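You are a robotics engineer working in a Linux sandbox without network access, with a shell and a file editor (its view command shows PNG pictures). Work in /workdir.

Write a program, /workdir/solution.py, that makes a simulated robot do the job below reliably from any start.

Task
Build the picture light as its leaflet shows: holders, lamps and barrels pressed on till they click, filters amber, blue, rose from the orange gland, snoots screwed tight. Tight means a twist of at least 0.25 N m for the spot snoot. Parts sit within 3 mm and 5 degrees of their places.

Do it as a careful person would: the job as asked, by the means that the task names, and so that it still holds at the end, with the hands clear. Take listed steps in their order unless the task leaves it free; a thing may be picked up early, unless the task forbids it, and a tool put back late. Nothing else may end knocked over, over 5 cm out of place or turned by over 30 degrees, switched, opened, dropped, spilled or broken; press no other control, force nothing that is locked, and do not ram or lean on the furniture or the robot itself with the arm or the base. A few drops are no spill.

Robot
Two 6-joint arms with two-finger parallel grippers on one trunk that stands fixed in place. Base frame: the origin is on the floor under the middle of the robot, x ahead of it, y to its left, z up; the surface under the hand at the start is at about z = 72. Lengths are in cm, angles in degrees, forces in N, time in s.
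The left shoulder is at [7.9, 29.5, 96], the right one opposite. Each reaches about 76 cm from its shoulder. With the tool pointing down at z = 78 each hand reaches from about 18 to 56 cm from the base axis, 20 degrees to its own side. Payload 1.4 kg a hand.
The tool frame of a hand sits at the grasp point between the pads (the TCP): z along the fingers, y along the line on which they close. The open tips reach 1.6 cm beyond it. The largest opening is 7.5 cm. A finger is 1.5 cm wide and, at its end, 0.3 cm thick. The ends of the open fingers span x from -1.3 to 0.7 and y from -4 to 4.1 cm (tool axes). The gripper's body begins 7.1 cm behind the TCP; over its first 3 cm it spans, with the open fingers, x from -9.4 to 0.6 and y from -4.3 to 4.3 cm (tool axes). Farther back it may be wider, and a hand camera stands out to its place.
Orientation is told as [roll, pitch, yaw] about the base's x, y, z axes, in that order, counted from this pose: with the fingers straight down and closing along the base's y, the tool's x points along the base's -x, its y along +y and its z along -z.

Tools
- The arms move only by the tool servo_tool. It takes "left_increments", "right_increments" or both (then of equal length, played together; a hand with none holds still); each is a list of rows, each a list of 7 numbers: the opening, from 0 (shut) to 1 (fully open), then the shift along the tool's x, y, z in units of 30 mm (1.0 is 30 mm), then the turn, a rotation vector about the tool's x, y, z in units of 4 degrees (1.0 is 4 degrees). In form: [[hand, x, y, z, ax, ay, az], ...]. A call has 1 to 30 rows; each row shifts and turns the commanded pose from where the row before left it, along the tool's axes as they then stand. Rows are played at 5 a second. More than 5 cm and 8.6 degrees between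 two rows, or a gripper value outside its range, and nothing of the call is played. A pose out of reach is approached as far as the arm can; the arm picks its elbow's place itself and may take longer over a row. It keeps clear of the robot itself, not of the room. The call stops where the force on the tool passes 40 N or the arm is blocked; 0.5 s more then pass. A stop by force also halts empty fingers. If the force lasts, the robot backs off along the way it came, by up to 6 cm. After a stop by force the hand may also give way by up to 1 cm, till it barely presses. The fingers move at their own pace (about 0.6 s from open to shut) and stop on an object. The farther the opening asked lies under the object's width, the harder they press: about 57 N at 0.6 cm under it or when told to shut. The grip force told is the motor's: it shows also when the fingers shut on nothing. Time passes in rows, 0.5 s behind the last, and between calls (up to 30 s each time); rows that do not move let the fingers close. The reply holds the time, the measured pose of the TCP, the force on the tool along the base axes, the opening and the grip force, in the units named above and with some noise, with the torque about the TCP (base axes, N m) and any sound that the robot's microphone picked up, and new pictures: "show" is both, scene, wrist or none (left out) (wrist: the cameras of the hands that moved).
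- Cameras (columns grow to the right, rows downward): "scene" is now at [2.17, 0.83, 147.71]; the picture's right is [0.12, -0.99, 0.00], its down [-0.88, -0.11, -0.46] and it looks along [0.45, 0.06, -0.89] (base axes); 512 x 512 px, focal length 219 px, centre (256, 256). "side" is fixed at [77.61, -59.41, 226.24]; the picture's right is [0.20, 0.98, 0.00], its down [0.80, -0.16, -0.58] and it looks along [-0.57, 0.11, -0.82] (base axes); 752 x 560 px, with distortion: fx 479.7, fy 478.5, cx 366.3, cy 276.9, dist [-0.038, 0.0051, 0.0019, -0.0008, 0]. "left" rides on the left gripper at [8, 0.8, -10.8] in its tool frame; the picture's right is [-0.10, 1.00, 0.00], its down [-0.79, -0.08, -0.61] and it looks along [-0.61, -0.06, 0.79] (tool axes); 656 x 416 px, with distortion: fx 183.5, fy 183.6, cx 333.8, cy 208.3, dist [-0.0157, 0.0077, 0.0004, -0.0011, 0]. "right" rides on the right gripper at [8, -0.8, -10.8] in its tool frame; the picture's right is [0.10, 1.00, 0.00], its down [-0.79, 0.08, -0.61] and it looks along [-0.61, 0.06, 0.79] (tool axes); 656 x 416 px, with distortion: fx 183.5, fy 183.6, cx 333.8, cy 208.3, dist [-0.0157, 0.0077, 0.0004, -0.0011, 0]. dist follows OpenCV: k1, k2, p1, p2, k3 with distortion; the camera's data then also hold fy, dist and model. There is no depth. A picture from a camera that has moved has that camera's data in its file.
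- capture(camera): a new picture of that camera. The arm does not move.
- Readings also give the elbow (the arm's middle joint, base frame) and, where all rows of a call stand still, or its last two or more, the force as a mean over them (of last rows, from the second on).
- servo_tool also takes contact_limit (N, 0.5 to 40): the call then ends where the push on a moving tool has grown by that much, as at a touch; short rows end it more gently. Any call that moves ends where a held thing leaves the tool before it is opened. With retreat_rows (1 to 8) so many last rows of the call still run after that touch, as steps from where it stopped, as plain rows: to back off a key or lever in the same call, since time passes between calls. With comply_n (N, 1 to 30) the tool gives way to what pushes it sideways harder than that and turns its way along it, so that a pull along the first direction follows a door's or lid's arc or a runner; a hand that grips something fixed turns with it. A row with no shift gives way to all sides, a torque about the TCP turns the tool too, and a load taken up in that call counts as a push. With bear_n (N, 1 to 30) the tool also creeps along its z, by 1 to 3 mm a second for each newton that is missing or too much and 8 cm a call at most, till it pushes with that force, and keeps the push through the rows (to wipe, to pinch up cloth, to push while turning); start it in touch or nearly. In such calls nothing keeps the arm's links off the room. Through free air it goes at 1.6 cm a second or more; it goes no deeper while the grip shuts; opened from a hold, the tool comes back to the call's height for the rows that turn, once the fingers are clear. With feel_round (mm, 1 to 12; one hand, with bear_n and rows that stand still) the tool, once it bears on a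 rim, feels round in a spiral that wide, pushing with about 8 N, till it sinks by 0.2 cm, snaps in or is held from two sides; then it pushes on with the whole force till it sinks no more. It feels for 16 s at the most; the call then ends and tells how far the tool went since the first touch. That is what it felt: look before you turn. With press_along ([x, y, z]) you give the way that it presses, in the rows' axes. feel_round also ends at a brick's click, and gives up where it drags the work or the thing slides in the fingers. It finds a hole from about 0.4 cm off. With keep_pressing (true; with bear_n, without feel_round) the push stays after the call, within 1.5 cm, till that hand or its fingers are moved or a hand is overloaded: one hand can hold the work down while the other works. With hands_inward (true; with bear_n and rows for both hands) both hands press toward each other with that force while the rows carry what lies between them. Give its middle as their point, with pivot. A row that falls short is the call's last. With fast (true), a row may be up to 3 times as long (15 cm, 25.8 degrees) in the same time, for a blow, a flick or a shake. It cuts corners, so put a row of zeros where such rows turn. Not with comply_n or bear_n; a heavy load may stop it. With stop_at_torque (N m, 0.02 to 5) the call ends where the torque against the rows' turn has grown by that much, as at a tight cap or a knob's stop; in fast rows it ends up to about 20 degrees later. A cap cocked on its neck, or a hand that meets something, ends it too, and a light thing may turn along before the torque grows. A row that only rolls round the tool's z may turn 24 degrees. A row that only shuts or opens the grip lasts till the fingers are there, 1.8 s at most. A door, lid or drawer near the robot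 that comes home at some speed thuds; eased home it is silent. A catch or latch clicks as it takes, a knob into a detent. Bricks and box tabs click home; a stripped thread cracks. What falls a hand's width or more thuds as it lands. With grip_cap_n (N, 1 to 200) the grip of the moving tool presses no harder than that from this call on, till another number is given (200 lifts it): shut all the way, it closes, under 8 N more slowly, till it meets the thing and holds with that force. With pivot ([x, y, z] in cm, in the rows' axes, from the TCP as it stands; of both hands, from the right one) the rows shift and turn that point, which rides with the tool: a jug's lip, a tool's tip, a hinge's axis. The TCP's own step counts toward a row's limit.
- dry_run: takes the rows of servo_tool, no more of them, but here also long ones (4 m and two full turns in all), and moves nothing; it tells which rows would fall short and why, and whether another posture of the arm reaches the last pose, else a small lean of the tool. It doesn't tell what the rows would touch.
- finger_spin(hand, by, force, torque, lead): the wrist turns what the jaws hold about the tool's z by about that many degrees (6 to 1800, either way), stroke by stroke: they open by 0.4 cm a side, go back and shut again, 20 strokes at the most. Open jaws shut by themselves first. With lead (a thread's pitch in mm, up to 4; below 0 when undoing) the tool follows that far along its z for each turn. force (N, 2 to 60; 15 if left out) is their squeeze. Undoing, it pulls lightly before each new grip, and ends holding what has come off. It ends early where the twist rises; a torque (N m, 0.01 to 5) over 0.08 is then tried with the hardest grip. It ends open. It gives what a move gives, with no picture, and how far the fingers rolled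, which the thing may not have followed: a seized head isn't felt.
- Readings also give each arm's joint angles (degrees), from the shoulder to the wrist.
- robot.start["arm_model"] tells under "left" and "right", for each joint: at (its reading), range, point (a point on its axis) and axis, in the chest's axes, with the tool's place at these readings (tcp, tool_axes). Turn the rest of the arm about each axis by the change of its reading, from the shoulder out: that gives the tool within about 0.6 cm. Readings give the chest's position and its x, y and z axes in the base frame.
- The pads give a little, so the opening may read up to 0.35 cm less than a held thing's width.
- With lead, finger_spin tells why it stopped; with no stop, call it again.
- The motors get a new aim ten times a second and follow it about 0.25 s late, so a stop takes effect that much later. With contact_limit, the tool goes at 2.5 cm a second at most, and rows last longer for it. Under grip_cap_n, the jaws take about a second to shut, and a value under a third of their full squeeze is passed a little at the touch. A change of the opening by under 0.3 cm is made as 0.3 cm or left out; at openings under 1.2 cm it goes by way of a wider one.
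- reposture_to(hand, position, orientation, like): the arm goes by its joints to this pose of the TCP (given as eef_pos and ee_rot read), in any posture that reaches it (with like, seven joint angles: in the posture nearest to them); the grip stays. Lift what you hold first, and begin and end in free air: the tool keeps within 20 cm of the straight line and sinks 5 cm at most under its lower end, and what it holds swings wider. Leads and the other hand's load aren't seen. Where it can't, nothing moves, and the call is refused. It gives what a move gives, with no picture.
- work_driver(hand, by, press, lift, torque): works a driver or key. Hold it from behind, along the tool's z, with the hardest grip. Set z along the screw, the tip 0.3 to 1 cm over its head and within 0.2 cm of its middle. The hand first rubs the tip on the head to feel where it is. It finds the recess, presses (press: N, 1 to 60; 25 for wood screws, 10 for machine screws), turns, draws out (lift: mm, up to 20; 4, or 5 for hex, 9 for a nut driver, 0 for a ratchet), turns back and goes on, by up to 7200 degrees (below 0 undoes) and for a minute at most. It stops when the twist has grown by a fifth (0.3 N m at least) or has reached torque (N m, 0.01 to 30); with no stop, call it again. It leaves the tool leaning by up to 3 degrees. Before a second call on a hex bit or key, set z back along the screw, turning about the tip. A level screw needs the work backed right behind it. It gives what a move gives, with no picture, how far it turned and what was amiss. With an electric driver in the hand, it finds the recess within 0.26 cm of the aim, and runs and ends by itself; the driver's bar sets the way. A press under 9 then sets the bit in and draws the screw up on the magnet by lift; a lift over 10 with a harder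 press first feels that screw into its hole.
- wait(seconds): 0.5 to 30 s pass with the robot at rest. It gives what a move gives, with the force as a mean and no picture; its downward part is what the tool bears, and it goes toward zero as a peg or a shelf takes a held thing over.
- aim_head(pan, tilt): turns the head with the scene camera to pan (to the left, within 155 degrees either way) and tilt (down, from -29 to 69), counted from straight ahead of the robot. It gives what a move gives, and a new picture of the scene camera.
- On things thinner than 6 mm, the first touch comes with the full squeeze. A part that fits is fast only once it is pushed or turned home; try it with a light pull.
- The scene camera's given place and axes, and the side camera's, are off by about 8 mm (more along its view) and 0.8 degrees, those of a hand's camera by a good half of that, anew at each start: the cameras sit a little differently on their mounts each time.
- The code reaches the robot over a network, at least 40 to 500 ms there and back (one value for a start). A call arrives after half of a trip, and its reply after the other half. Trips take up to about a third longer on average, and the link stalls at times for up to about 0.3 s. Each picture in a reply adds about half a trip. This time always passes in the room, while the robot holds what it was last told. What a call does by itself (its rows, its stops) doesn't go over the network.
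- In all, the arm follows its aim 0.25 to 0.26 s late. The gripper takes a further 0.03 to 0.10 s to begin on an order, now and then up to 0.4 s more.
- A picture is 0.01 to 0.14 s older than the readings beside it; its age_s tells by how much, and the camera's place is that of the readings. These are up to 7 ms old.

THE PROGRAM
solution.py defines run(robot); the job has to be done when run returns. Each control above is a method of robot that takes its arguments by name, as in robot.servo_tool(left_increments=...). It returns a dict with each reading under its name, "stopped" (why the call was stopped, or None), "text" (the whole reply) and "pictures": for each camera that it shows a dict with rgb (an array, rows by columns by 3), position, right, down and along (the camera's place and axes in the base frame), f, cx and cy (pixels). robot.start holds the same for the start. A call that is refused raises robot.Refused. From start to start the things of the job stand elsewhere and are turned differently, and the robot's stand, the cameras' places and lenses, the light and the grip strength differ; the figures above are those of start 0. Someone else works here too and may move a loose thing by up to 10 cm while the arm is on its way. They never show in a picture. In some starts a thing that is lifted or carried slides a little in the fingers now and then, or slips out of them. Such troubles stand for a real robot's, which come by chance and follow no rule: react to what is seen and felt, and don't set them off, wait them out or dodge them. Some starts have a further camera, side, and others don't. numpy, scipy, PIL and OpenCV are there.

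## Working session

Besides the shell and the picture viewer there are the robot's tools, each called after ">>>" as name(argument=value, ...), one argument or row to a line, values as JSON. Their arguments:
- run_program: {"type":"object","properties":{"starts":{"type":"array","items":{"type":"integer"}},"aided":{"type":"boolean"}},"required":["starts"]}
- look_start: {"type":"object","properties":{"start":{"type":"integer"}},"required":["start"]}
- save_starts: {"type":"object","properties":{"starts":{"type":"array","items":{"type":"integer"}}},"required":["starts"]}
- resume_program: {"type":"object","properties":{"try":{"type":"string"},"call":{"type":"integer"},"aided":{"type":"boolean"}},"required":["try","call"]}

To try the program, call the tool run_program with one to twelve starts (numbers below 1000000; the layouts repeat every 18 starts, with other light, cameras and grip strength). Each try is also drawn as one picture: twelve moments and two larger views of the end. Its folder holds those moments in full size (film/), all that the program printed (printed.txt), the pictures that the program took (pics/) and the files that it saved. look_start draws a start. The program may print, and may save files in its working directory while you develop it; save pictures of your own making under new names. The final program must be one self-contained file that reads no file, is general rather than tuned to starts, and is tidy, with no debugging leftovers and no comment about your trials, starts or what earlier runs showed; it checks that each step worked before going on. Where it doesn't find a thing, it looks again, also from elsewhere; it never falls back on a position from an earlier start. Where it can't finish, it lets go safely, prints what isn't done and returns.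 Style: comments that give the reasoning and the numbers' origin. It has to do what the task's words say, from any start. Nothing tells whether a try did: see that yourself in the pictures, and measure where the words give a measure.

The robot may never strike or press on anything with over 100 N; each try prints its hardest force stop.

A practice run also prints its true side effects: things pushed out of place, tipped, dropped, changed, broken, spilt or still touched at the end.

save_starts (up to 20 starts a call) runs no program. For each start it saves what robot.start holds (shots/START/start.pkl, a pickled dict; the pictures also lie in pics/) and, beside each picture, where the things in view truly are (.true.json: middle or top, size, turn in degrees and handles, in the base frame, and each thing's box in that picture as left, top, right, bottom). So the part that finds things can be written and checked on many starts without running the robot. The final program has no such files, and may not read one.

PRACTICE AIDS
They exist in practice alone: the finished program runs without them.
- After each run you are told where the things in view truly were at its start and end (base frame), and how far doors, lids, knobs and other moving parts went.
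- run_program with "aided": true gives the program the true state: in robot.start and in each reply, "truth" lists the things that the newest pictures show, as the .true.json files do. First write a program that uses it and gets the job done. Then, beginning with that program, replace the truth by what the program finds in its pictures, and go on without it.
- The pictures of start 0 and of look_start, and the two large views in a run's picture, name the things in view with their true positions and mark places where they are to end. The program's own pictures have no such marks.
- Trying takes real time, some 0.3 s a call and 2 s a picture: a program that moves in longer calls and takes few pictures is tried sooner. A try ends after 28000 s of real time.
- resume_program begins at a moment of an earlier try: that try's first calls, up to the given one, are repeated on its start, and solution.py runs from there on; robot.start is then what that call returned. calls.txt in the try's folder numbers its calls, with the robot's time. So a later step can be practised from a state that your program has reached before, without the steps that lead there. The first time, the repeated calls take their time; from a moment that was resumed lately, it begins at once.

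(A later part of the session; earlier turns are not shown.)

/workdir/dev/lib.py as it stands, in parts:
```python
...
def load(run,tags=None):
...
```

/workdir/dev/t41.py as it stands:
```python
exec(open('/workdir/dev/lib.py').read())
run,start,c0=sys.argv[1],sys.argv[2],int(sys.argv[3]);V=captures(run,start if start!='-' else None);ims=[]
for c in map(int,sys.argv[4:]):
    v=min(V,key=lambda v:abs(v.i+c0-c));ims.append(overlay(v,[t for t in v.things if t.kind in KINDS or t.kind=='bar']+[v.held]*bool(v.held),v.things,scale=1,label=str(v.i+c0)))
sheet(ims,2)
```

```bash
cd /workdir; awk '/^\[3[0-9][0-9] |^\[4[0-9][0-9] /' runs/040_start50/out.txt | grep -v "held lamp\|bar 0.9\|bar 1.0" | cut -c1-170 | sed -n '1,32p'; echo; awk '/^\[(3[3-9][0-9]|4[0-9][0-9]) /' runs/040_start48/out.txt | grep "peck\|straight" | cut -c1-170
```

```text
[300 676s] seen 1 0.54 [ 0.19 -0.11 -0.01] [ 0.01  0.02 -0.  ]
[301 681s] reach [-0.43  0.19 -0.2 ] step [-0.02  2.91  0.   -2.18  0.    0.02] lag [ 0.05  1.03  0.54 -0.78  0.5   0.41] lean [0.41 0.63 0.21]
[302 685s] reach [ 0.16 -0.09  0.07] step [-0.01  2.01  0.   -1.52  0.    0.01] lag [ 0.04  1.38 -0.13 -0.33 -0.57 -0.22] lean [-0.48 -0.92 -0.54]
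[303 686s] width 3.37
[310 700s] plug 0.76 69.7
[310 700s] MOUNT lamp 0 cost 0.1 spin 0
[316 710s] stack 0.96 [-0.37  0.68 -0.24] [0.06 0.02 0.01]
[316 710s] hover 0.6 sunk 0.3 in-area mm2 1.76 [0.04 0.   0.  ]
[316 710s] TROUBLE a straight way leaves the arm's reach
[321 721s] plug 0.56 138.4
[321 721s] MOUNT lamp 0 cost 0.5 spin 0
[327 732s] stack 0.96 [-0.64  0.59 -0.39] [ 0.07 -0.01  0.01]
[327 732s] hover 0.6 sunk 0.3 in-area mm2 1.44 [0. 0. 0.]
[333 742s] stack 1.0 [-0.69  0.67 -0.52] [ 0.07 -0.03  0.02]
[338 750s] peck 0 aim [0. 0. 0.] reached [ 1.43 -0.36  6.06] chance 0.0 t lamp[40.1, 10.2, 82.4] y2 t5 holder[39.9, 10.1, 77.7] y97 t2
[341 756s] peck 1 aim [0.   0.   0.76] reached [ 2.04 -1.28  6.3 ] chance 0.0 t lamp[40.2, 10.1, 82.4] y2 t5 holder[39.9, 10.1, 77.7] y97 t2
[346 764s] peck 2 aim [-3.6  -0.8   2.45] reached [-3.43 -0.7   4.18] chance 0.08 holder[39.9, 10.1, 77.7] y97 t2
[352 774s] peck 3 aim [-3.2  -1.2   2.71] reached [-2.95 -1.23  4.  ] chance 0.1 holder[39.9, 10.1, 77.7] y97 t1
[354 776s] stack 1.0 [-0.48  0.44 -0.44] [ 0.06 -0.01  0.01]
[359 785s] peck 4 aim [-3.2  -2.    2.97] reached [-3.21 -2.41  4.35] chance 0.07 holder[39.9, 10.1, 77.7] y97 t1
[364 794s] peck 5 aim [-2.8  -0.8   3.09] reached [-1.25 -0.8   4.27] chance 0.05 holder[39.9, 10.1, 77.7] y97 t1
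[369 802s] peck 6 aim [-2.8  -2.4   3.56] reached [-3.74 -2.84  4.26] chance 0.08 holder[39.9, 10.1, 77.7] y97 t1
[372 808s] peck 7 aim [-2.4  -2.    3.59] reached [-2.08 -1.81  4.15] chance 0.08 t lamp[39.8, 10.1, 82.1] y-1 t4 holder[39.9, 10.1, 77.7] y97 t1
[374 809s] stack 1.0 [-0.54 -0.28 -0.39] [ 0.05 -0.04  0.02]
[376 813s] peck 8 aim [-3.2   0.    3.63] reached [-3.72 -0.28  3.89] chance 0.08 holder[39.9, 10.1, 77.7] y97 t1
[382 823s] peck 9 aim [-2.8  -2.8   3.56] reached [-2.25 -1.15  4.08] chance 0.07 holder[39.9, 10.1, 77.6] y97 t1
[386 830s] peck 10 aim [-2.8  -3.2   3.56] reached [-3.14 -3.17  3.88] chance 0.08 holder[39.9, 10.1, 77.6] y97 t0
[391 839s] peck 11 aim [-3.2   0.4   3.53] reached [-2.76 -0.03  3.82] chance 0.05 holder[39.8, 10.1, 77.6] y97 t0
[393 841s] stack 0.98 [-0.18 -0.86 -0.53] [ 0.06 -0.04  0.01]
[398 850s] peck 12 aim [-2.8 -3.2  3.5] reached [-0.44 -4.15  4.24] chance 0.01 t lamp[39.8, 9.8, 82.1] y0 t4 holder[39.8, 10.1, 77.6] y97 t1
[400 854s] straight [-0.18 -0.42  0.  ] [-0.2  -0.23  0.88] [-3.82  3.24  4.88]
[401 856s] press 14 [-0.27 -0.25  0.87] [ 1.3  -0.57 12.6 ] False

[358 814s] peck 0 aim [0.  0.4 0. ] reached [-0.71  0.41 -4.94] chance 0.73 holder[45.2, -10.9, 77.6] y-88 t1 t lamp[45.1, -10.9, 81.6] y-86 t2
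[359 816s] straight [ 0.24 -0.1   0.  ] [-0.08 -0.09 -0.05] [-4.88 -2.05  5.78]
[395 882s] peck 0 aim [0. 0. 0.] reached [ 1.43 -1.82  6.59] chance 0.0 holder[45.0, 0.1, 77.7] y-89 t1 t lamp[45.4, -0.1, 82.4] y-86 t3
[399 889s] peck 1 aim [0.   0.   0.81] reached [ 1.59 -1.78  6.49] chance 0.0 holder[45.0, 0.1, 77.7] y-89 t1 t lamp[45.4, 0.0, 82.4] y-86 t3
[404 898s] peck 2 aim [-4.    0.4   2.24] reached [-3.26  0.59 -0.68] chance 0.69 holder[45.0, 0.1, 77.7] y-89 t1 t lamp[44.9, 0.2, 81.6] y-87 t2
[405 900s] straight [ 0.37 -0.34  0.  ] [-0.35  0.04  0.41] [ 4.41 -2.79  6.58]
[451 982s] peck 0 aim [0.  0.4 0. ] reached [0.25 0.14 1.85] chance 0.11 t lamp[44.8, 10.9, 82.0] y-86 t4 holder[44.7, 11.1, 77.6] y91 t0
[455 989s] peck 1 aim [-0.4   1.6   1.09] reached [-1.17  1.09  0.19] chance 0.16 t lamp[44.7, 11.1, 81.9] y-85 t4 holder[44.7, 11.1, 77.6] y91 t0
[457 994s] straight [-0.61 -0.93  0.  ] [-0.32  0.27  0.72] [-4.89  1.94  8.24]
[458 996s] straight [-0.02  0.12  0.  ] [-0.31  0.36  0.74] [ 3.63 -1.22  5.28]
[484 1042s] peck 0 aim [0.4 0.  0. ] reached [ 0.63 -1.03  1.21] chance 0.08 t lamp[44.8, 11.0, 82.0] y-88 t4 holder[44.7, 11.1, 77.6] y91 t0
[490 1052s] peck 1 aim [0.   0.8  0.64] reached [-1.35 -0.22 -2.25] chance 0.48 t lamp[44.6, 11.1, 81.6] y-88 t4 holder[44.7, 11.1, 77.6] y91 t0
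[491 1055s] straight [ 0.15 -0.1   0.  ] [-0.18  0.02  0.17] [-4.    1.42  6.75]
```

```bash
cd /workdir; awk '/^\[(59[0-9]|6[0-9][0-9]|7[0-9][0-9]|8[0-9][0-9]) /' runs/040_start48/out.txt | grep -v "held \|bar 0.9\|bar 1.0\|reach \[\|width" | sed 's/barrel\[/b[/; s/snoot\[/s[/' | cut -c1-170 | head -90
```

```text
[593 1239s] seen 1 0.63 [-0.03  0.09 -0.06] [ 0.12  0.05 -0.  ]
[599 1257s] MOUNT amber 0 cost 0.3 spin 330
[603 1262s] stack 0.83 [ 0.06 -0.86 -0.11] [0.07 0.   0.01]
[603 1262s] hover 0.58 sunk 0.42 in-area mm2 9.92 [ 0.  0. -0.]
[603 1262s] TROUBLE a straight way leaves the arm's reach
[604 1268s] MOUNT amber 0 cost 0.7 spin 200
[608 1272s] stack 0.85 [ 0.71 -0.48 -0.13] [0.04 0.03 0.02]
[608 1272s] hover 0.59 sunk 0.42 in-area mm2 9.28 [0. 0. 0.]
[613 1280s] stack 0.84 [ 1.63 -0.95  0.12] [ 0.08  0.12 -0.  ]
[615 1285s] peck 0 aim [0. 0. 0.] reached [ 0.19 -0.33  0.34] chance 0.23 filter[44.5, 10.9, 85.3] y124 t2 b[44.7, 11.1, 82.1] y-98 t0
[621 1295s] peck 1 aim [-1.2  -0.8   0.21] reached [-3.22 -0.88  0.29] chance 0.1 filter[44.2, 10.8, 85.3] y124 t1 b[44.7, 11.1, 82.1] y-98 t0
[627 1306s] peck 2 aim [0.4  0.4  0.21] reached [-0.01  1.24  0.13] chance 0.17 filter[44.5, 11.0, 85.3] y124 t1 b[44.7, 11.1, 82.1] y-98 t0
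[630 1311s] peck 3 aim [-0.8  -1.2   0.12] reached [-1.6  -1.3   0.27] chance 0.09 filter[44.3, 10.8, 85.3] y124 t2 b[44.7, 11.1, 82.1] y-98 t0
[632 1313s] stack 0.72 [ 1.72 -0.69  0.11] [0.07 0.11 0.  ]
[637 1322s] peck 4 aim [2.   0.4  0.13] reached [ 1.63  2.58 -5.2 ] chance 0.9 filter[44.6, 11.1, 84.7] y124 t0 b[44.7, 11.1, 82.1] y-98 t0
[648 1341s] filter 0.8 [ 0.05 -0.05 -0.13] 1.6
[648 1341s] CHECKPOINT n10 call 648
[652 1348s] seen 1 0.6 [-0.12 -0.85 -0.01] [0.04 0.02 0.  ]
[656 1356s] MOUNT blue 1 cost 0.2 spin 120
[660 1361s] stack 0.8 [0.34 0.36 0.45] [0.02 0.13 0.03]
[660 1361s] hover 0.57 sunk 0.3941533007075577 in-area mm2 0.48 [0.   0.12 0.  ]
[663 1366s] stack 0.71 [-0.83 -0.88  0.27] [ 0.08 -0.06  0.01]
[665 1370s] peck 0 aim [0.  1.2 0. ] reached [-0.38  2.07 -1.17] chance 0.09 filter[44.5, 0.5, 85.3] y-58 t1 b[44.9, 0.0, 82.1] y37 t1
[667 1374s] straight [-1.01 -0.53  0.  ] [-0.19  0.59  0.46] [ 4.28 -2.84  5.6 ]
[668 1377s] straight [ 0.09  0.15 -0.  ] [-0.13  0.7   0.5 ] [ 4.31 -2.65  6.2 ]
[681 1399s] filter 0.78 [-0.95 -0.41  0.6 ] 0.1
[681 1399s] TROUBLE the blue filter does not lie in its barrel
[687 1409s] seen 1 0.65 [ 0.06 -0.14 -0.03] [ 0.03  0.07 -0.  ]
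[693 1428s] MOUNT blue 1 cost 0.2 spin 30
[697 1431s] stack 0.84 [-0.9  -0.5   0.05] [ 0.06 -0.16  0.01]
[697 1431s] hover 0.59 sunk 0.42 in-area mm2 9.92 [ 0.  0. -0.]
[700 1436s] stack 0.78 [-1.05 -0.88  0.33] [ 0.09 -0.15  0.  ]
[702 1440s] peck 0 aim [ 0.  0. -0.] reached [-0.19 -0.66 -0.47] chance 0.25 filter[44.7, 0.3, 85.3] y-28 t1 b[44.9, 0.1, 82.1] y37 t0
[716 1464s] filter 0.83 [ 0.    0.11 -0.04] 1.2
[716 1464s] CHECKPOINT n11 call 716
[720 1470s] seen 1 0.52 [-0.01 -0.01 -0.02] [-0.04  0.02 -0.  ]
[725 1482s] MOUNT rose 2 cost 0.3 spin 50
[729 1487s] stack 0.96 [0.24 0.01 0.31] [ 0.01 -0.03  0.02]
[729 1487s] hover 0.56 sunk 0.42 in-area mm2 9.120000000000001 [0. 0. 0.]
[732 1493s] stack 0.77 [ 0.27 -0.13  0.27] [0.04 0.01 0.01]
[737 1502s] peck 0 aim [0. 0. 0.] reached [ 0.54 -0.1  -1.23] chance 0.26 filter[45.2, -10.9, 85.2] y130 t4 b[45.2, -10.9, 82.1] y-18 t1
[740 1508s] peck 1 aim [ 1.6   0.8  -0.59] reached [ 0.49  0.72 -1.6 ] chance 0.28 filter[45.2, -10.9, 85.1] y130 t4 b[45.2, -10.9, 82.1] y-18 t1
[745 1517s] peck 2 aim [ 2.8   1.2  -0.99] reached [ 4.04  0.48 -0.16] chance 0.07 filter[45.5, -10.9, 85.3] y130 t5 b[45.2, -11.0, 82.1] y-18 t1
[749 1524s] peck 3 aim [ 2.    1.2  -0.87] reached [-0.15  0.05 -4.44] chance 0.87 filter[45.3, -10.9, 84.9] y135 t3 b[45.3, -10.9, 82.1] y-18 t0
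[760 1540s] filter 0.56 [-0.11  0.03 -0.15] 3.5
[760 1540s] CHECKPOINT n12 call 760
[766 1552s] seen 1 0.71 [ 0.04 -0.22 -0.02] [-0.06 -0.04  0.  ]
[772 1568s] MOUNT snoot 0 cost 1.0 spin 70
[776 1573s] stack 0.83 [-0.11  0.61  0.44] [-0.09 -0.04  0.  ]
[776 1573s] hover 1.52 sunk 0.42 in-area mm2 5.28 [0. 0. 0.]
[779 1578s] stack 0.77 [-0.34  0.7   0.68] [-0.08 -0.08  0.01]
[784 1588s] peck 0 aim [0. 0. 0.] reached [-0.65 -0.81  1.63] chance 0.23 b[44.7, 11.1, 82.1] y-98 t0  s[44.7, 11.0, 86.6] y-27 t5
[789 1596s] peck 1 aim [0.4  0.4  0.33] reached [-0.11  0.2   1.58] chance 0.27 b[44.7, 11.1, 82.1] y-98 t0  s[44.7, 11.0, 86.6] y-27 t5
[792 1602s] peck 2 aim [0.8  0.   0.38] reached [ 0.51 -0.33  0.19] chance 0.34 b[44.7, 11.1, 82.1] y-98 t0  s[44.7, 11.0, 86.4] y-27 t5
[795 1607s] peck 3 aim [1.2  0.8  0.23] reached [0.46 0.88 1.85] chance 0.2 b[44.7, 11.1, 82.1] y-98 t0  s[44.7, 11.1, 86.6] y-27 t5
[797 1609s] stack 0.79 [-0.36  0.66  0.51] [-0.06 -0.08  0.  ]
[802 1618s] peck 4 aim [1.2 0.  0.3] reached [-0.72  0.42  1.94] chance 0.15 b[44.7, 11.1, 82.1] y-98 t0  s[44.6, 11.0, 86.6] y-27 t5
[805 1624s] peck 5 aim [1.2  0.   0.24] reached [ 0.92 -0.49  5.88] chance 0.0 b[44.7, 11.1, 82.1] y-98 t0  s[44.8, 10.9, 87.0] y-27 t5
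[809 1631s] peck 6 aim [-1.6  -0.8   0.57] reached [-0.04 -0.88  5.55] chance 0.01 b[44.7, 11.1, 82.1] y-98 t0  s[44.7, 10.8, 86.9] y-28 t6
[815 1642s] peck 7 aim [-1.6 -0.8  0.9] reached [-0.63 -2.23  7.03] chance 0.0 b[44.7, 11.1, 82.1] y-98 t0  s[44.6, 10.7, 87.1] y-28 t7
[817 1644s] stack 0.81 [ 1.09 -0.12 -0.04] [0.02 0.07 0.01]
[819 1648s] peck 8 aim [-2.   -0.4   1.36] reached [-0.45 -2.05  7.7 ] chance 0.0 b[44.7, 11.1, 82.1] y-98 t0  s[44.5, 10.6, 87.2] y-28 t7
[823 1655s] peck 9 aim [1.2  0.8  0.94] reached [0.73 0.44 2.56] chance 0.23 b[44.7, 11.1, 82.1] y-98 t0  s[44.6, 10.8, 86.6] y-28 t9
[825 1659s] peck 10 aim [-1.6   0.    2.24] reached [-0.54 -0.21  3.55] chance 0.01 b[44.7, 11.1, 82.1] y-98 t0  s[44.5, 10.7, 86.7] y-28 t9
[827 1662s] peck 11 aim [-1.2   0.    2.98] reached [-1.17  0.09  3.63] chance 0.06 b[44.7, 11.1, 82.1] y-98 t0  s[44.4, 10.8, 86.7] y-29 t9
[829 1664s] stack 0.92 [-0.12  0.54 -0.09] [-0.01 -0.04  0.02]
[832 1670s] peck 12 aim [-1.2   0.    2.93] reached [-1.75  0.11  4.16] chance 0.1 b[44.7, 11.1, 82.1] y-98 t0  s[44.4, 10.8, 86.8] y-29 t9
[835 1676s] peck 13 aim [-1.2   0.    2.51] reached [-1.79 -0.39  4.06] chance 0.17 b[44.7, 11.1, 82.1] y-98 t0  s[44.4, 10.7, 86.7] y-29 t10
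[840 1684s] peck 14 aim [-0.8   1.6   2.33] reached [-0.25  0.6   4.49] chance 0.0 b[44.7, 11.1, 82.1] y-98 t0  s[44.6, 10.8, 86.8] y-29 t10
[846 1695s] peck 15 aim [-0.4   1.6   2.17] reached [-1.9   0.44  5.05] chance 0.17 b[44.7, 11.1, 82.1] y-98 t0  s[44.4, 10.8, 86.9] y-29 t11
[848 1697s] stack 0.75 [ 1.4  -0.66  0.11] [0.08 0.09 0.01]
[851 1703s] peck 16 aim [-0.8   1.6   2.46] reached [-0.3   1.42  4.75] chance 0.01 b[44.7, 11.1, 82.1] y-98 t0  s[44.5, 10.8, 86.8] y-29 t11
[853 1707s] peck 17 aim [-0.8   1.2   1.73] reached [-1.1  -0.04  4.65] chance 0.12 b[44.7, 11.1, 82.1] y-98 t0  s[44.4, 10.7, 86.8] y-29 t11
[857 1714s] peck 18 aim [-0.4   1.6   0.37] reached [0.58 1.28 4.67] chance 0.01 b[44.7, 11.1, 82.1] y-98 t0  s[44.5, 10.7, 86.8] y-29 t12
[861 1721s] peck 19 aim [ 4.4   2.4  -2.83] reached [ 7.29 -2.18 12.53] chance 0.0 b[44.7, 11.1, 82.1] y-98 t0  s[45.1, 10.4, 87.6] y-29 t13
[863 1723s] stack 0.89 [-0.7   0.41 -0.41] [ 0.02 -0.12  0.02]
[866 1729s] peck 20 aim [-1.2   1.2   1.17] reached [-0.3  -0.39  5.93] chance 0.0 b[44.7, 11.1, 82.1] y-98 t0  s[44.5, 10.7, 86.9] y-29 t14
[869 1734s] peck 21 aim [-1.2  1.2  0.2] reached [-0.33  0.13  7.07] chance 0.0 b[44.7, 11.1, 82.1] y-98 t0  s[44.5, 10.7, 87.0] y-30 t15
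[872 1740s] peck 22 aim [-1.2   1.2   0.25] reached [ 0.26 -0.46  6.19] chance 0.0 b[44.7, 11.1, 82.1] y-98 t0  s[44.6, 10.6, 86.9] y-30 t15
[875 1745s] peck 23 aim [-1.2   1.2   0.44] reached [ 0.84 -0.2  -0.7 ] chance 0.12 b[44.7, 11.1, 82.1] y-98 t0  s[44.6, 10.6, 86.2] y-30 t14
[876 1747s] TROUBLE the snoot does not find its socket
[877 1752s] MOUNT snoot 0 cost 1.4 spin 310
[881 1758s] bar 0.85
[881 1758s] stack 0.88 [0.16 0.59 0.08] [ 0.01  0.06 -0.01]
[881 1758s] hover 1.52 sunk 0.42 in-area mm2 5.76 [0. 0. 0.]
[886 1766s] bar 0.87
[886 1766s] stack 0.83 [ 0.33  0.57 -0.27] [ 0.02  0.12 -0.01]
[891 1776s] peck 0 aim [0. 0. 0.] reached [-1.24 -0.43  0.89] chance 0.33 b[44.7, 11.1, 82.1] y-98 t0  s[44.7, 11.2, 86.6] y-147 t5
[897 1786s] peck 1 aim [ 0.4   0.   -0.25] reached [ 2.07 -3.18  6.98] chance 0.0 b[44.7, 11.1, 82.1] y-98 t0  s[45.0, 10.9, 87.2] y-147 t4
```

```bash
cd /workdir; awk '/^\[(89[0-9]|9[0-9][0-9]|1[01][0-9][0-9]) /' runs/040_start48/out.txt | grep -v "held \|bar 0.\|bar 1.0\|reach \[\|width\|stack" | sed 's/barrel\[/b[/; s/snoot\[/s[/; s/reached//; s/chance//' | cut -c1-150 | head -90
```

```text
[891 1776s] peck 0 aim [0. 0. 0.]  [-1.24 -0.43  0.89]  0.33 b[44.7, 11.1, 82.1] y-98 t0  s[44.7, 11.2, 86.6] y-147 t5
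[897 1786s] peck 1 aim [ 0.4   0.   -0.25]  [ 2.07 -3.18  6.98]  0.0 b[44.7, 11.1, 82.1] y-98 t0  s[45.0, 10.9, 87.2] y-147 t4
[903 1796s] peck 2 aim [ 0.    0.4  -0.27]  [-0.96 -3.05 -0.25]  0.11 b[44.7, 11.1, 82.1] y-98 t0  s[44.7, 10.9, 86.5] y-148 t5
[909 1807s] peck 3 aim [ 0.   -0.8  -0.43]  [-0.93 -1.18  1.23]  0.29 b[44.7, 11.1, 82.1] y-98 t0  s[44.7, 11.0, 86.7] y-148 t6
[913 1813s] peck 4 aim [ 0.4  -0.4  -0.37]  [ 0.01 -1.46  0.94]  0.19 b[44.7, 11.1, 82.1] y-98 t0  s[44.8, 11.0, 86.6] y-148 t6
[917 1820s] peck 5 aim [ 0.4   0.   -0.23]  [-0.24 -1.6   1.41]  0.2 b[44.7, 11.1, 82.1] y-98 t0  s[44.8, 11.0, 86.7] y-148 t7
[922 1829s] peck 6 aim [ 0.4   0.   -0.15]  [ 0.62 -3.52  8.81]  0.0 b[44.7, 11.1, 82.1] y-98 t0  s[44.8, 10.8, 87.4] y-149 t7
[925 1835s] peck 7 aim [0.4  0.4  0.06]  [ 1.96 -2.92  9.6 ]  0.0 b[44.7, 11.1, 82.1] y-98 t0  s[44.9, 10.8, 87.5] y-149 t8
[929 1841s] peck 8 aim [0.4  0.4  0.31]  [ 2.95 -2.33 10.02]  0.0 b[44.7, 11.1, 82.1] y-98 t0  s[45.0, 10.8, 87.5] y-149 t9
[934 1850s] peck 9 aim [0.   0.4  0.56]  [ 0.02 -2.96 -2.88]  0.02 b[44.7, 11.1, 82.1] y-98 t0  s[44.7, 10.7, 86.2] y-150 t11
[940 1860s] peck 10 aim [0.  0.4 0.6]  [-0.1  -2.03  3.49]  0.0 b[44.7, 11.1, 82.1] y-98 t0  s[44.6, 10.7, 86.9] y-150 t12
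[946 1871s] peck 11 aim [0.   0.4  0.64]  [-0.86 -1.38  4.5 ]  0.0 b[44.7, 11.1, 82.1] y-98 t0  s[44.6, 10.7, 87.0] y-151 t14
[953 1882s] peck 12 aim [0.   0.8  0.75]  [-0.06 -1.24  5.56]  0.0 b[44.7, 11.1, 82.1] y-98 t0  s[44.6, 10.6, 87.0] y-152 t16
[959 1893s] peck 13 aim [-0.4   0.8   0.96]  [-0.07 -0.9   5.81]  0.07 b[44.7, 11.1, 82.1] y-98 t0  s[44.5, 10.6, 87.1] y-153 t17
[962 1898s] peck 14 aim [-0.4   0.8   1.56]  [ 0.23 -0.57  6.74]  0.03 b[44.7, 11.1, 82.1] y-98 t0  s[44.5, 10.6, 87.1] y-153 t18
[967 1907s] peck 15 aim [-1.6  -1.6   2.94]  [-1.19 -2.9   0.37]  0.73 b[44.7, 11.1, 82.1] y-98 t0  s[44.4, 10.4, 86.5] y-154 t19
[969 1909s] bar slid? 0.69 0.31 [1.24 0.08] [-0.   -0.    4.65]
[974 1919s] peck 16 aim [-1.2  -2.    3.93]  [-1.07 -2.54  6.63]  0.0 b[44.7, 11.1, 82.1] y-98 t0  s[44.4, 10.4, 87.1] y-154 t20
[978 1926s] peck 17 aim [-0.8  -2.    4.55]  [-0.62 -2.72 -0.57]  0.95 b[44.7, 11.1, 82.1] y-98 t0  s[44.4, 10.4, 86.4] y-155 t21
[979 1930s] straight [-1.5   0.98  0.  ] [-0.   -0.16  0.64] [ 3.88 -1.38  6.77]
[980 1933s] straight [-1.2  0.1  0. ] [-0.02 -0.2   0.6 ] [-4.75  1.72  6.46]
[982 1937s] sweep 5.0 left 50 50 -70
[992 1965s] stroke 119 0.14 [-4.31  0.71  4.4 ]  bar74.5 y-89 rel82.1 y-98 oot85.9 y87 der77.7 y91
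[996 1977s] stroke 237 0.08 [-3.68  0.26  6.57]  bar74.5 y-89 rel82.1 y-98 oot85.8 y-2 der77.7 y91
[1000 1990s] stroke 356 0.11 [-3.98  0.7   6.33]  bar74.5 y-89 rel82.1 y-98 oot85.8 y-91 der77.7 y91
[1004 2004s] stroke 475 0.11 [-3.74  0.39  6.48]  bar74.5 y-89 rel82.1 y-98 oot85.8 y-177 der77.7 y91
[1008 2017s] stroke 594 0.12 [-4.12  0.71  6.07]  bar74.5 y-89 rel82.1 y-98 oot85.8 y94 der77.7 y91
[1012 2031s] stroke 713 0.12 [-4.27  0.39  5.95]  bar74.5 y-89 rel82.1 y-98 oot85.8 y9 der77.7 y91
[1016 2044s] stroke 832 0.13 [-4.11  0.51  6.16]  bar74.5 y-89 rel82.2 y-98 oot85.7 y-77 der77.7 y91
[1022 2067s] stroke 951 0.11 [-4.23  0.47  6.27]  bar74.5 y-89 rel82.2 y-99 oot85.7 y-163 der77.7 y90
[1028 2091s] stroke 1070 0.1 [-3.89  0.41  5.77]  bar74.5 y-89 rel82.2 y-99 oot85.7 y107 der77.7 y91
[1034 2114s] stroke 1189 0.11 [-3.94  0.64  5.94]  bar74.5 y-89 rel82.2 y-99 oot85.7 y17 der77.7 y90
[1040 2137s] stroke 1308 0.1 [-3.8   0.39  6.31]  bar74.5 y-89 rel82.2 y-99 oot85.7 y-66 der77.7 y90
[1046 2162s] stroke 1426 0.32 [-3.94  0.33  5.98]  bar74.5 y-89 rel82.2 y-99 oot85.6 y-152 der77.7 y90
[1050 2182s]   | servo_tool stopped in row 30 (left hand): the torque grew by the amount asked; the commanded pose is now the measured one
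[1055 2189s] draw [0.16 0.39 0.42]  bar74.5 y-89 rel82.2 y-140 oot85.7 y157 der77.7 y90
[1055 2189s] stroke 1479 0.53 [ 1.32 -2.47  2.91]  bar74.5 y-89 rel82.2 y-140 oot85.7 y157 der77.7 y90
[1058 2195s] CHECKPOINT n13 call 1058
[1062 2202s] seen 1 0.67 [-0.04  0.17 -0.07] [-0.07 -0.02  1.54]
[1067 2213s] MOUNT snoot 1 cost 0.9 spin 300
[1072 2223s] bar slid? 0.39 0.93 [0.48 0.09] [-0.   -0.    0.26]
[1072 2223s] hover 1.52 sunk 0.42 in-area mm2 6.5600000000000005 [0. 0. 0.]
[1078 2234s] peck 0 aim [0. 0. 0.]  [0.2  0.29 0.07]  0.23  s[45.1, 0.2, 86.5] y96 t2 b[45.0, 0.0, 82.1] y37 t0
[1081 2239s] peck 1 aim [ 0.8  -1.2  -0.19]  [ 0.78 -1.32 -0.41]  0.15  s[45.1, 0.1, 86.4] y96 t2 b[45.0, 0.0, 82.1] y37 t0
[1086 2248s] peck 2 aim [-0.8   0.4  -0.31]  [-1.1  -0.27 -0.04]  0.21  s[44.9, 0.1, 86.5] y96 t2 b[45.0, 0.0, 82.1] y37 t0
[1092 2259s] peck 3 aim [-0.4   0.8  -0.54]  [-0.78  0.38  0.07]  0.17  s[44.9, 0.1, 86.5] y96 t2 b[45.0, 0.0, 82.1] y37 t0
[1099 2270s] peck 4 aim [ 0.4  -1.2  -0.87]  [ 2.75 -2.52  7.92]  0.0  s[45.3, -0.2, 87.2] y96 t1 b[45.0, 0.0, 82.1] y37 t0
[1105 2280s] peck 5 aim [-1.2   1.6   0.24]  [-1.02  0.61  0.37]  0.18  s[45.0, 0.2, 86.5] y96 t2 b[45.0, 0.0, 82.1] y37 t0
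[1108 2286s] peck 6 aim [-1.2   1.6  -0.08]  [-0.87  1.05  0.76]  0.19  s[45.0, 0.2, 86.5] y96 t2 b[45.0, 0.0, 82.1] y37 t0
[1112 2293s] peck 7 aim [-0.8  -1.2  -0.32]  [-0.66 -1.08  0.24]  0.12  s[45.0, 0.0, 86.5] y96 t1 b[45.1, 0.0, 82.1] y37 t0
[1117 2301s] peck 8 aim [ 0.8   0.4  -0.51]  [1.18 0.29 0.44]  0.16  s[45.1, 0.1, 86.4] y96 t1 b[45.1, 0.0, 82.1] y37 t1
[1120 2306s] peck 9 aim [ 0.4  -1.2  -0.73]  [ 1.67 -2.84  7.98]  0.0  s[45.1, -0.2, 87.2] y95 t1 b[45.1, 0.0, 82.1] y37 t1
[1123 2312s] peck 10 aim [-1.6   1.2   0.35]  [1.47 0.42 0.16]  0.08  s[45.1, 0.1, 86.4] y96 t1 b[45.1, 0.0, 82.1] y37 t1
[1129 2322s] peck 11 aim [-0.8   1.6   0.04]  [-0.5   0.34  0.02]  0.38  s[45.0, 0.1, 86.4] y96 t1 b[45.1, 0.0, 82.1] y37 t1
[1135 2332s] peck 12 aim [-0.8   1.6  -0.16]  [-0.15  1.93  0.31]  0.15  s[45.0, 0.1, 86.4] y96 t1 b[45.1, 0.0, 82.1] y37 t1
[1139 2339s] peck 13 aim [-1.2   1.6  -0.17]  [-0.76  0.83  0.22]  0.14  s[45.0, 0.0, 86.4] y96 t1 b[45.1, 0.0, 82.1] y37 t1
[1143 2346s] peck 14 aim [ 0.4 -1.2 -0.6]  [ 1.92 -1.92  8.43]  0.0  s[45.2, -0.2, 87.3] y95 t1 b[45.1, 0.0, 82.1] y37 t1
[1146 2352s] peck 15 aim [-1.6   1.6   0.65]  [-1.03  1.06  0.39]  0.09  s[45.0, 0.1, 86.4] y96 t1 b[45.1, 0.0, 82.1] y37 t1
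[1153 2363s] peck 16 aim [-1.6   1.6   0.34]  [-0.72  1.09  0.5 ]  0.28  s[45.0, 0.2, 86.4] y96 t1 b[45.1, 0.0, 82.1] y37 t1
[1158 2372s] peck 17 aim [-2.    1.6   0.06]  [-0.47  1.9   0.3 ]  0.18  s[45.0, 0.1, 86.4] y96 t1 b[45.1, 0.0, 82.1] y37 t1
[1162 2379s] peck 18 aim [-2.    1.6  -0.03]  [-0.74  1.41  0.31]  0.28  s[45.0, 0.1, 86.4] y96 t1 b[45.1, 0.0, 82.1] y37 t1
[1166 2386s] peck 19 aim [ 0.4  -0.4  -0.23]  [ 1.01 -1.96  8.12]  0.0  s[45.2, -0.2, 87.2] y96 t1 b[45.1, 0.0, 82.1] y37 t1
[1172 2396s] peck 20 aim [-2.4   1.6   0.79]  [ 1.3  -0.31 -4.76]  0.42  s[45.2, 0.0, 85.9] y96 t1 b[45.1, 0.0, 82.1] y37 t1
[1177 2404s] peck 21 aim [-2.4   1.6   0.03]  [0.11 0.55 7.67]  0.0  s[45.0, 0.0, 87.2] y96 t0 b[45.2, 0.0, 82.1] y37 t2
[1181 2412s] peck 22 aim [-2.4   1.6   0.74]  [-0.22  0.23  7.55]  0.0  s[45.1, 0.1, 87.2] y96 t0 b[45.2, 0.0, 82.1] y37 t2
[1187 2422s] peck 23 aim [-2.4   2.    0.92]  [-0.73  1.21  7.95]  0.0 b[45.2, 0.0, 82.1] y36 t2
[1188 2424s] TROUBLE the snoot does not find its socket
[1189 2428s] real 5238 cpu 503
```

```bash
cd /workdir; F='s/holder\[/h[/g; s/reached//; s/chance//; s/; the commanded.*//'; sed -n '/FETCH/,$p' runs/040_start47/out.txt | grep -v "bar 0.9\|bar 1.0\|hover\|lying?" | sed "$F; s/step \[.*//" | cut -c1-150 | sed -n '18,112p'
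```

```text
[115 202s] FETCH holder [ 52.   -24.06  76.03] tilt 0 slot 1 right cost 0.3 lean 15.0 width 4.9
[119 208s] seen 1 0.74 [-0.07  0.   -0.01] [0.1  0.04 0.62]
[120 212s] reach [-0.49 -0.03 -0.12] 
[121 216s] reach [-0.27 -0.   -0.17] 
[122 220s] reach [ 0.06 -0.01  0.25] 
[123 222s] width 4.83
[125 224s] held holder [0.99 0.91] lean 15.0 moved [-0.07 -0.02  0.02]
[125 224s] MOUNT holder 1 cost 0.2 spin 180
[129 228s] held holder [1.04 0.97] lean 14.8 moved [-0.02 -0.    0.  ]
[133 234s] held holder [1.03 0.96] lean 14.7 moved [-0.01  0.    0.  ]
[138 243s] peck 0 aim [0.  0.4 0. ]  [-1.63 -0.33  0.56]  0.11 h[43.6, -3.3, 78.9] y92 t4
[140 247s] straight [ 0.26 -0.9   0.  ] [-0.59 -0.13  1.07] [-4.61 -3.6   4.94]
[141 248s] press 14 [-0.61 -0.21  0.98] [-1.8  -1.09 11.27] False
[142 250s] press 22 [-0.72 -0.19  0.82] [ 0.92  1.82 19.43] False
[143 252s] press 28 [-0.98 -0.28  0.55] [-0.75 -0.34 24.31] False
[144 253s] press 33 [-1.19 -0.43  0.04] [ 0.24 -0.23 27.97] False
[145 255s] press 37 [-1.28 -0.53 -0.06] [ 0.32  0.04 31.13] False
[146 257s] unloaded [-0.48 -0.27  1.16] [-1.56 -0.88  4.66]
[152 267s] peck 1 aim [ 0.8   0.4  -0.37]  [ 0.65  0.1  -2.34]  0.56 h[43.8, -3.3, 78.6] y92 t4
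[153 269s] straight [ 0.07 -0.09  0.  ] [0.08 0.01 0.53] [-4.74 -3.09  4.35]
[154 271s] press 14 [0.03 0.02 0.28] [ 0.73  0.47 10.29] False
[155 273s]   | servo_tool heard: snap
[155 273s] press 22 [-0.13 -0.07 -0.3 ] [ 0.2  -0.09 16.56] True
[156 274s] unloaded [ 0.1  -0.03  0.05] [-1.56 -1.16  1.12]
[158 278s] CHECKPOINT n2 call 158
[158 278s] FETCH holder [ 35.97 -45.39  73.66] tilt 67 slot 0 right cost 5.6 lean 45.0 width 4.9
[162 303s] seen 1 0.44 [-0.01 -0.01 -0.03] [ 0.13 -0.01  0.08]
[163 306s] reach [-0.19  0.14 -0.07] 
[164 308s] width 4.9
[166 310s] held holder [0.76 0.69] lean 44.4 moved [-0.02  0.13  0.03]
[166 310s] MOUNT holder 0 cost 3.7 spin 180
[171 319s] held holder [0.88 0.8 ] lean 44.2 moved [-0.02 -0.01  0.02]
[174 324s] held holder [0.83 0.76] lean 44.1 moved [-0.01 -0.    0.02]
[179 332s] peck 0 aim [0. 0. 0.]  [-2.22 -1.07 -0.61]  0.12 h[43.5, 7.6, 78.6] y90 t3
[181 336s] straight [ 0.39 -0.47  0.  ] [-0.34 -0.03  0.79] [-2.03 -4.26  4.44]
[182 338s] press 14 [-0.7  -0.02  0.25] [ 1.82  1.57 10.99] False
[183 340s]   | servo_tool stopped in row 5 (right hand): the arm was blocked
[185 342s] TROUBLE stopped in row 5 (right hand): the arm was blocked
[186 346s] stop? 5.3 6.9 [ 50.16 -24.52  74.03] 68
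[191 354s] held holder [0.64 0.84] lean 37.7 moved [-0.45 -0.05  0.47]
[192 358s] put down [-0.04 -0.17 -0.34]
[195 361s] seen 1 0.75 [-0.01  0.05 -0.06] [-0.05  0.01  0.18]
[195 361s] FETCH holder [ 50.12 -27.41  75.09] tilt 67 slot 0 right cost 4.4 lean 25.0 width 4.9
[199 385s] seen 1 0.77 [-0.01 -0.04 -0.06] [-0.01  0.    0.12]
[200 389s] reach [-0.32  0.09  0.17] 
[201 394s] reach [ 0.17 -0.05  0.13] 
[202 395s] width 4.9
[203 397s]   | servo_tool stopped in row 6 (right hand): the held thing left the tool
[205 399s] TROUBLE stopped in row 6 (right hand): the held thing left the tool
[216 415s] on socket? 0 0.31
[225 458s] FETCH holder [ 50.12 -27.33  74.98] tilt 67 slot 0 right cost 7.8 lean 55.0 width 4.9
[229 490s] seen 1 0.74 [ 0.05 -0.08 -0.06] [-0.16 -0.07 -0.19]
[230 494s] reach [0.05 0.02 0.06] 
[231 495s] width 4.9
[233 497s] held holder [0.96 0.86] lean 55.1 moved [ 0.02 -0.04  0.09]
[233 497s] stop? 6.8 12.8 [33.25 -0.54 73.2 ] 0
[238 506s] held holder [0.97 0.86] lean 54.8 moved [-0.02  0.01  0.03]
[239 510s] put down [-0.43 -0.42 -0.87]
[242 514s] seen 1 0.27 [ 0.21 -0.14 -0.03] [0.01 0.   1.02]
[251 526s] seen 3 0.83 [ 0.15  0.35 -0.02] [ 0.12 -0.25 -0.87]
[251 526s] FETCH holder [32.95 -0.62 76.15] tilt 0 slot 0 left cost 0.2 lean 5.0 width 4.9
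[257 537s] seen 1 0.72 [ 0.    0.06 -0.01] [-0.01 -0.06  1.29]
[258 542s] reach [-0.01  0.01  0.05] 
[259 543s] width 4.87
[260 545s]   | servo_tool stopped in row 5 (left hand): the held thing left the tool
[262 546s] TROUBLE stopped in row 5 (left hand): the held thing left the tool
[275 568s] on socket? 0 0.08
[339 708s] TROUBLE no holder was found
[384 785s] TROUBLE no holder was found
[430 858s] TROUBLE no holder was found
[487 977s] FETCH holder [35.98 -3.42 76.12] tilt 10 slot 0 left cost 0.9 lean 25.0 width 4.9
[493 996s] seen 1 0.35 [1.12 0.07 0.  ] [ 0.01  0.02 -5.95]
[494 1000s] reach [-0.21  0.29 -0.11] 
[495 1005s] reach [ 0.21 -0.14  0.21] 
[496 1010s] reach [ 0.03  0.06 -0.05] 
[497 1011s] width 4.65
[499 1013s] held holder [0.34 0.27 0.22 0.26 0.28 0.22 0.24 0.19 0.23 0.19 0.21 0.25] lean 26.0 moved [ 0.23  0.03 -0.07]
[499 1013s] MOUNT holder 0 cost 0.3 spin 180
[503 1018s] held holder [0.35 0.34 0.22 0.24 0.28 0.24 0.28 0.2  0.25 0.18 0.22 0.2 ] lean 25.9 moved [ 0.01 -0.02  0.02]
[503 1018s] bar slid? 0.13 0.33 [-1.61 -1.12] [0.   0.   3.48]
[503 1018s] bar 0.13
[503 1018s] TROUBLE the bar is not where it was
[512 1032s] MOUNT holder 0 cost 2.0 spin 180
[518 1068s] held holder [0.35 0.28 0.18 0.22 0.25 0.23 0.26 0.18 0.2  0.24 0.17 0.19] lean 25.9 moved [-0.01  0.03 -0.01]
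[518 1068s] TROUBLE the holder does not show in the fingers
[518 1068s] stop? 5.8 inf [49.22 34.21 73.2 ] 0
[522 1085s] held holder [0.31 0.27 0.15 0.19 0.25 0.2  0.17 0.2  0.22 0.2  0.21 0.18] lean 25.9 moved [ 0.05 -0.06  0.09]
[523 1089s] put down [-0.31 -0.11  0.16]
[526 1093s] seen 1 0.22 [-1.11 -0.14  0.01] [0.05 0.01 0.58]
[535 1104s] seen 3 0.28 [-0.92  0.45  0.01] [0.03 0.04 1.03]
[535 1104s] TROUBLE the holder is not where it was
[544 1117s] on socket? 0 0.16
[553 1160s] FETCH holder [48.26 34.27 75.72] tilt 91 slot 0 left cost 12.3 lean 105.0 width 4.9
[557 1186s] seen 1 0.77 [ 0.05  0.04 -0.03] [-0.01  0.02  0.37]
[558 1190s] reach [-0.41  0.02 -0.24] 
```

```bash
cd /workdir; ls runs/040_start47 runs/040_start47/film; cat runs/040_start47/printed.txt | tail -30 | cut -c1-220; cat dev/lay2.py | head; python3 dev/lay2.py 11
```

```text
runs/040_start47:
cal.pkl
calls.txt
film
film.png
found.ck
log.pkl
n1.ck
n2.ck
out.txt
pics
printed.txt
solution.py

runs/040_start47/film:
00_0s.png
01_36s.png
02_62s.png
03_98s.png
04_197s.png
05_247s.png
06_354s.png
07_484s.png
08_696s.png
09_1013s.png
10_1148s.png
11_1294s.png
import json,glob,pickle
import sys
for s in map(int,sys.argv[1:]):
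    th={}
    for f in glob.glob(f'shots/{s}/pics/*.true.json'):
        for t in json.load(open(f))['things']:
            th[(t['name'],tuple(t['centre']))]=t
    d=pickle.load(open(f'shots/{s}/start.pkl','rb'))
    print('start',s,len(th),list(d['pictures']),d['left_eef_pos'],d['right_eef_pos'],d['chest position'],d.get('head pan, tilt'), d['pictures']['scene']['position'],d['pictures']['scene']['f'],d['pictures']['left']['f'])
    by={}
start 11 16 ['scene', 'right', 'left', 'side'] [30.17, 14.24, 101.1] [30.6, -13.03, 95.62] [0.0, -0.0, 96.02] None [109.06 -40.19 196.85] 367.1 183.5
   amber filter  [4.7, 4.7, 1.4] 32.4,-8.0 z73.2 y-178
   blue filter   [4.7, 4.7, 1.4] 29.7,-16.3 z73.2 y-144
   ceiling bar   [34.8, 6.8, 2.6] 43.9,-2.3 z73.2 y-88
   lamp holder   [5.2, 5.0, 6.0] 37.2,-45.3 z70.5 y-8 TILT68 | 50.7,-36.1 z73.3 y-89 | 53.3,-23.8 z73.2 y130
   rose filter   [4.7, 4.7, 1.4] 31.7,14.5 z73.2 y29
   spot barrel   [5.0, 5.0, 5.0] 28.4,-29.4 z73.2 y45 | 43.1,-24.3 z73.2 y-160 | 54.9,-8.3 z73.2 y50
   spot lamp     [3.5, 3.5, 3.5] 31.3,6.4 z73.2 y43 | 40.6,19.4 z73.2 y120 | 52.5,12.3 z73.2 y-106
   spot snoot    [5.7, 5.7, 3.6] 30.5,32.6 z73.2 y-179 | 40.0,32.7 z73.2 y-179 | 52.7,19.5 z73.2 y11
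```

```bash
cd /workdir; python3 - <<'E'
import pickle
for run,calls in(('47',(202,203,204,259,260,261,601,602,603,604)),('51',(259,260,261))):
  log=pickle.load(open(f'/workdir/runs/040_start{run}/log.pkl','rb'))
  for i in calls:
    e=log[i];r=e['rep'];s='left' if 'left_increments' in e['kw'] or e['kw'].get('hand')=='left' else 'right'
    print(run,i,e['fn'],r.get('time_s'),r.get(s+'_eef_pos'),r.get(s+'_width'),r.get(s+'_grip_force'),(r.get('stopped') or '')[:60])
  for i in (270,274,300,330,480,493) if run=='47' else (268,272,300):
    for j in range(i,i+6):
        T=[(t['centre'],t['yaw'],t.get('tilt')) for t in log[j]['rep'].get('truth',[]) if t['name'] in('lamp holder','ceiling bar')]
        if T: print(j,T);break
E
OMP_NUM_THREADS=1 python3 dev/t41.py 040_start47 - 0 267 271 275 493
```

```text
47 202 servo_tool 395.3 [51.19, -29.53, 76.91] 4.9 51.7 
47 203 servo_tool 397.4 [51.19, -29.45, 81.05] 0.0 40.0 stopped in row 6 (right hand): the held thing left the tool;
47 204 reposture_to 398.2 [51.19, -29.45, 81.03] 0.0 39.5 
47 259 servo_tool 543.1 [33.86, -1.16, 78.82] 4.87 52.1 
47 260 servo_tool 544.6 [33.79, -1.23, 83.0] 0.0 40.1 stopped in row 5 (left hand): the held thing left the tool; 
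47 261 reposture_to 545.4 [33.76, -1.14, 82.95] 0.0 40.2 
47 601 dry_run None None None None 
47 602 servo_tool 1290.6 [36.91, -19.5, 92.75] 0.0 40.3 stopped in row 6 (right hand): the held thing left the tool;
47 603 reposture_to 1291.4 [36.92, -19.52, 92.75] 0.0 39.9 
47 604 reposture_to 1292.2 [24.93, 39.87, 105.1] 6.3 0.1 
270 [([41.9, -2.7, 74.5], -83.0, 0), ([36.4, -2.3, 76.6], 137.0, 44), ([42.0, -3.5, 77.6], 97.0, 0), ([43.2, -14.5, 77.7], -84.0, 1)]
274 [([41.9, -2.7, 74.5], -83.0, 0), ([36.4, -2.3, 76.6], 137.0, 44), ([42.0, -3.5, 77.6], 97.0, 0), ([43.2, -14.5, 77.7], -84.0, 1)]
300 [([41.9, -2.7, 74.5], -83.0, 0), ([36.4, -2.3, 76.6], 137.0, 44), ([42.0, -3.5, 77.6], 97.0, 0), ([43.2, -14.5, 77.7], -84.0, 1)]
330 [([41.9, -2.7, 74.5], -83.0, 0), ([36.4, -2.3, 76.6], 137.0, 44), ([42.0, -3.5, 77.6], 97.0, 0), ([43.2, -14.5, 77.7], -84.0, 1)]
480 [([41.9, -2.7, 74.5], -83.0, 0), ([36.4, -2.3, 76.6], 137.0, 44), ([42.0, -3.5, 77.6], 97.0, 0), ([43.2, -14.5, 77.7], -84.0, 1)]
493 [([41.9, -2.7, 74.5], -83.0, 0), ([36.4, -2.3, 76.6], 137.0, 44), ([42.0, -3.5, 77.6], 97.0, 0), ([43.2, -14.5, 77.7], -84.0, 1)]
51 259 reposture_to 532.6 [26.82, 7.85, 82.83] 0.0 40.8 
51 260 reposture_to 533.5 [24.67, -38.71, 104.47] 6.23 0.0 
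51 261 servo_tool 535.1 [26.82, 7.84, 82.84] 2.02 0.0 
268 [([35.6, -2.1, 74.5], -91.0, 0), ([35.6, -3.0, 77.6], -91.0, 1), ([30.4, 8.6, 76.7], -173.0, 43), ([35.4, -14.0, 77.6], -91.0, 0)]
272 [([35.6, -2.1, 74.5], -91.0, 0), ([35.6, -3.0, 77.6], -91.0, 1), ([30.4, 8.6, 76.7], -173.0, 43), ([35.4, -14.0, 77.6], -91.0, 0)]
300 [([35.6, -2.1, 74.5], -91.0, 0), ([35.6, -3.0, 77.6], -91.0, 1), ([30.4, 8.6, 76.7], -173.0, 43), ([35.4, -14.0, 77.6], -91.0, 0)]Traceback (most recent call last):
  File "/workdir/dev/t41.py", line 2, in <module>
    run,start,c0=sys.argv[1],sys.argv[2],int(sys.argv[3]);V=captures(run,start if start!='-' else None);ims=[]
                                                            ~~~~~~~~^^^^^^^^^^^^^^^^^^^^^^^^^^^^^^^^^^^
  File "<string>", line 58, in captures
  File "/workdir/dev/src/20_solids.py", line 87, in __init__
    self.solids = SHAPES[kind] if solids is None else solids
                  ~~~~~~^^^^^^
KeyError: 'trunk'
```

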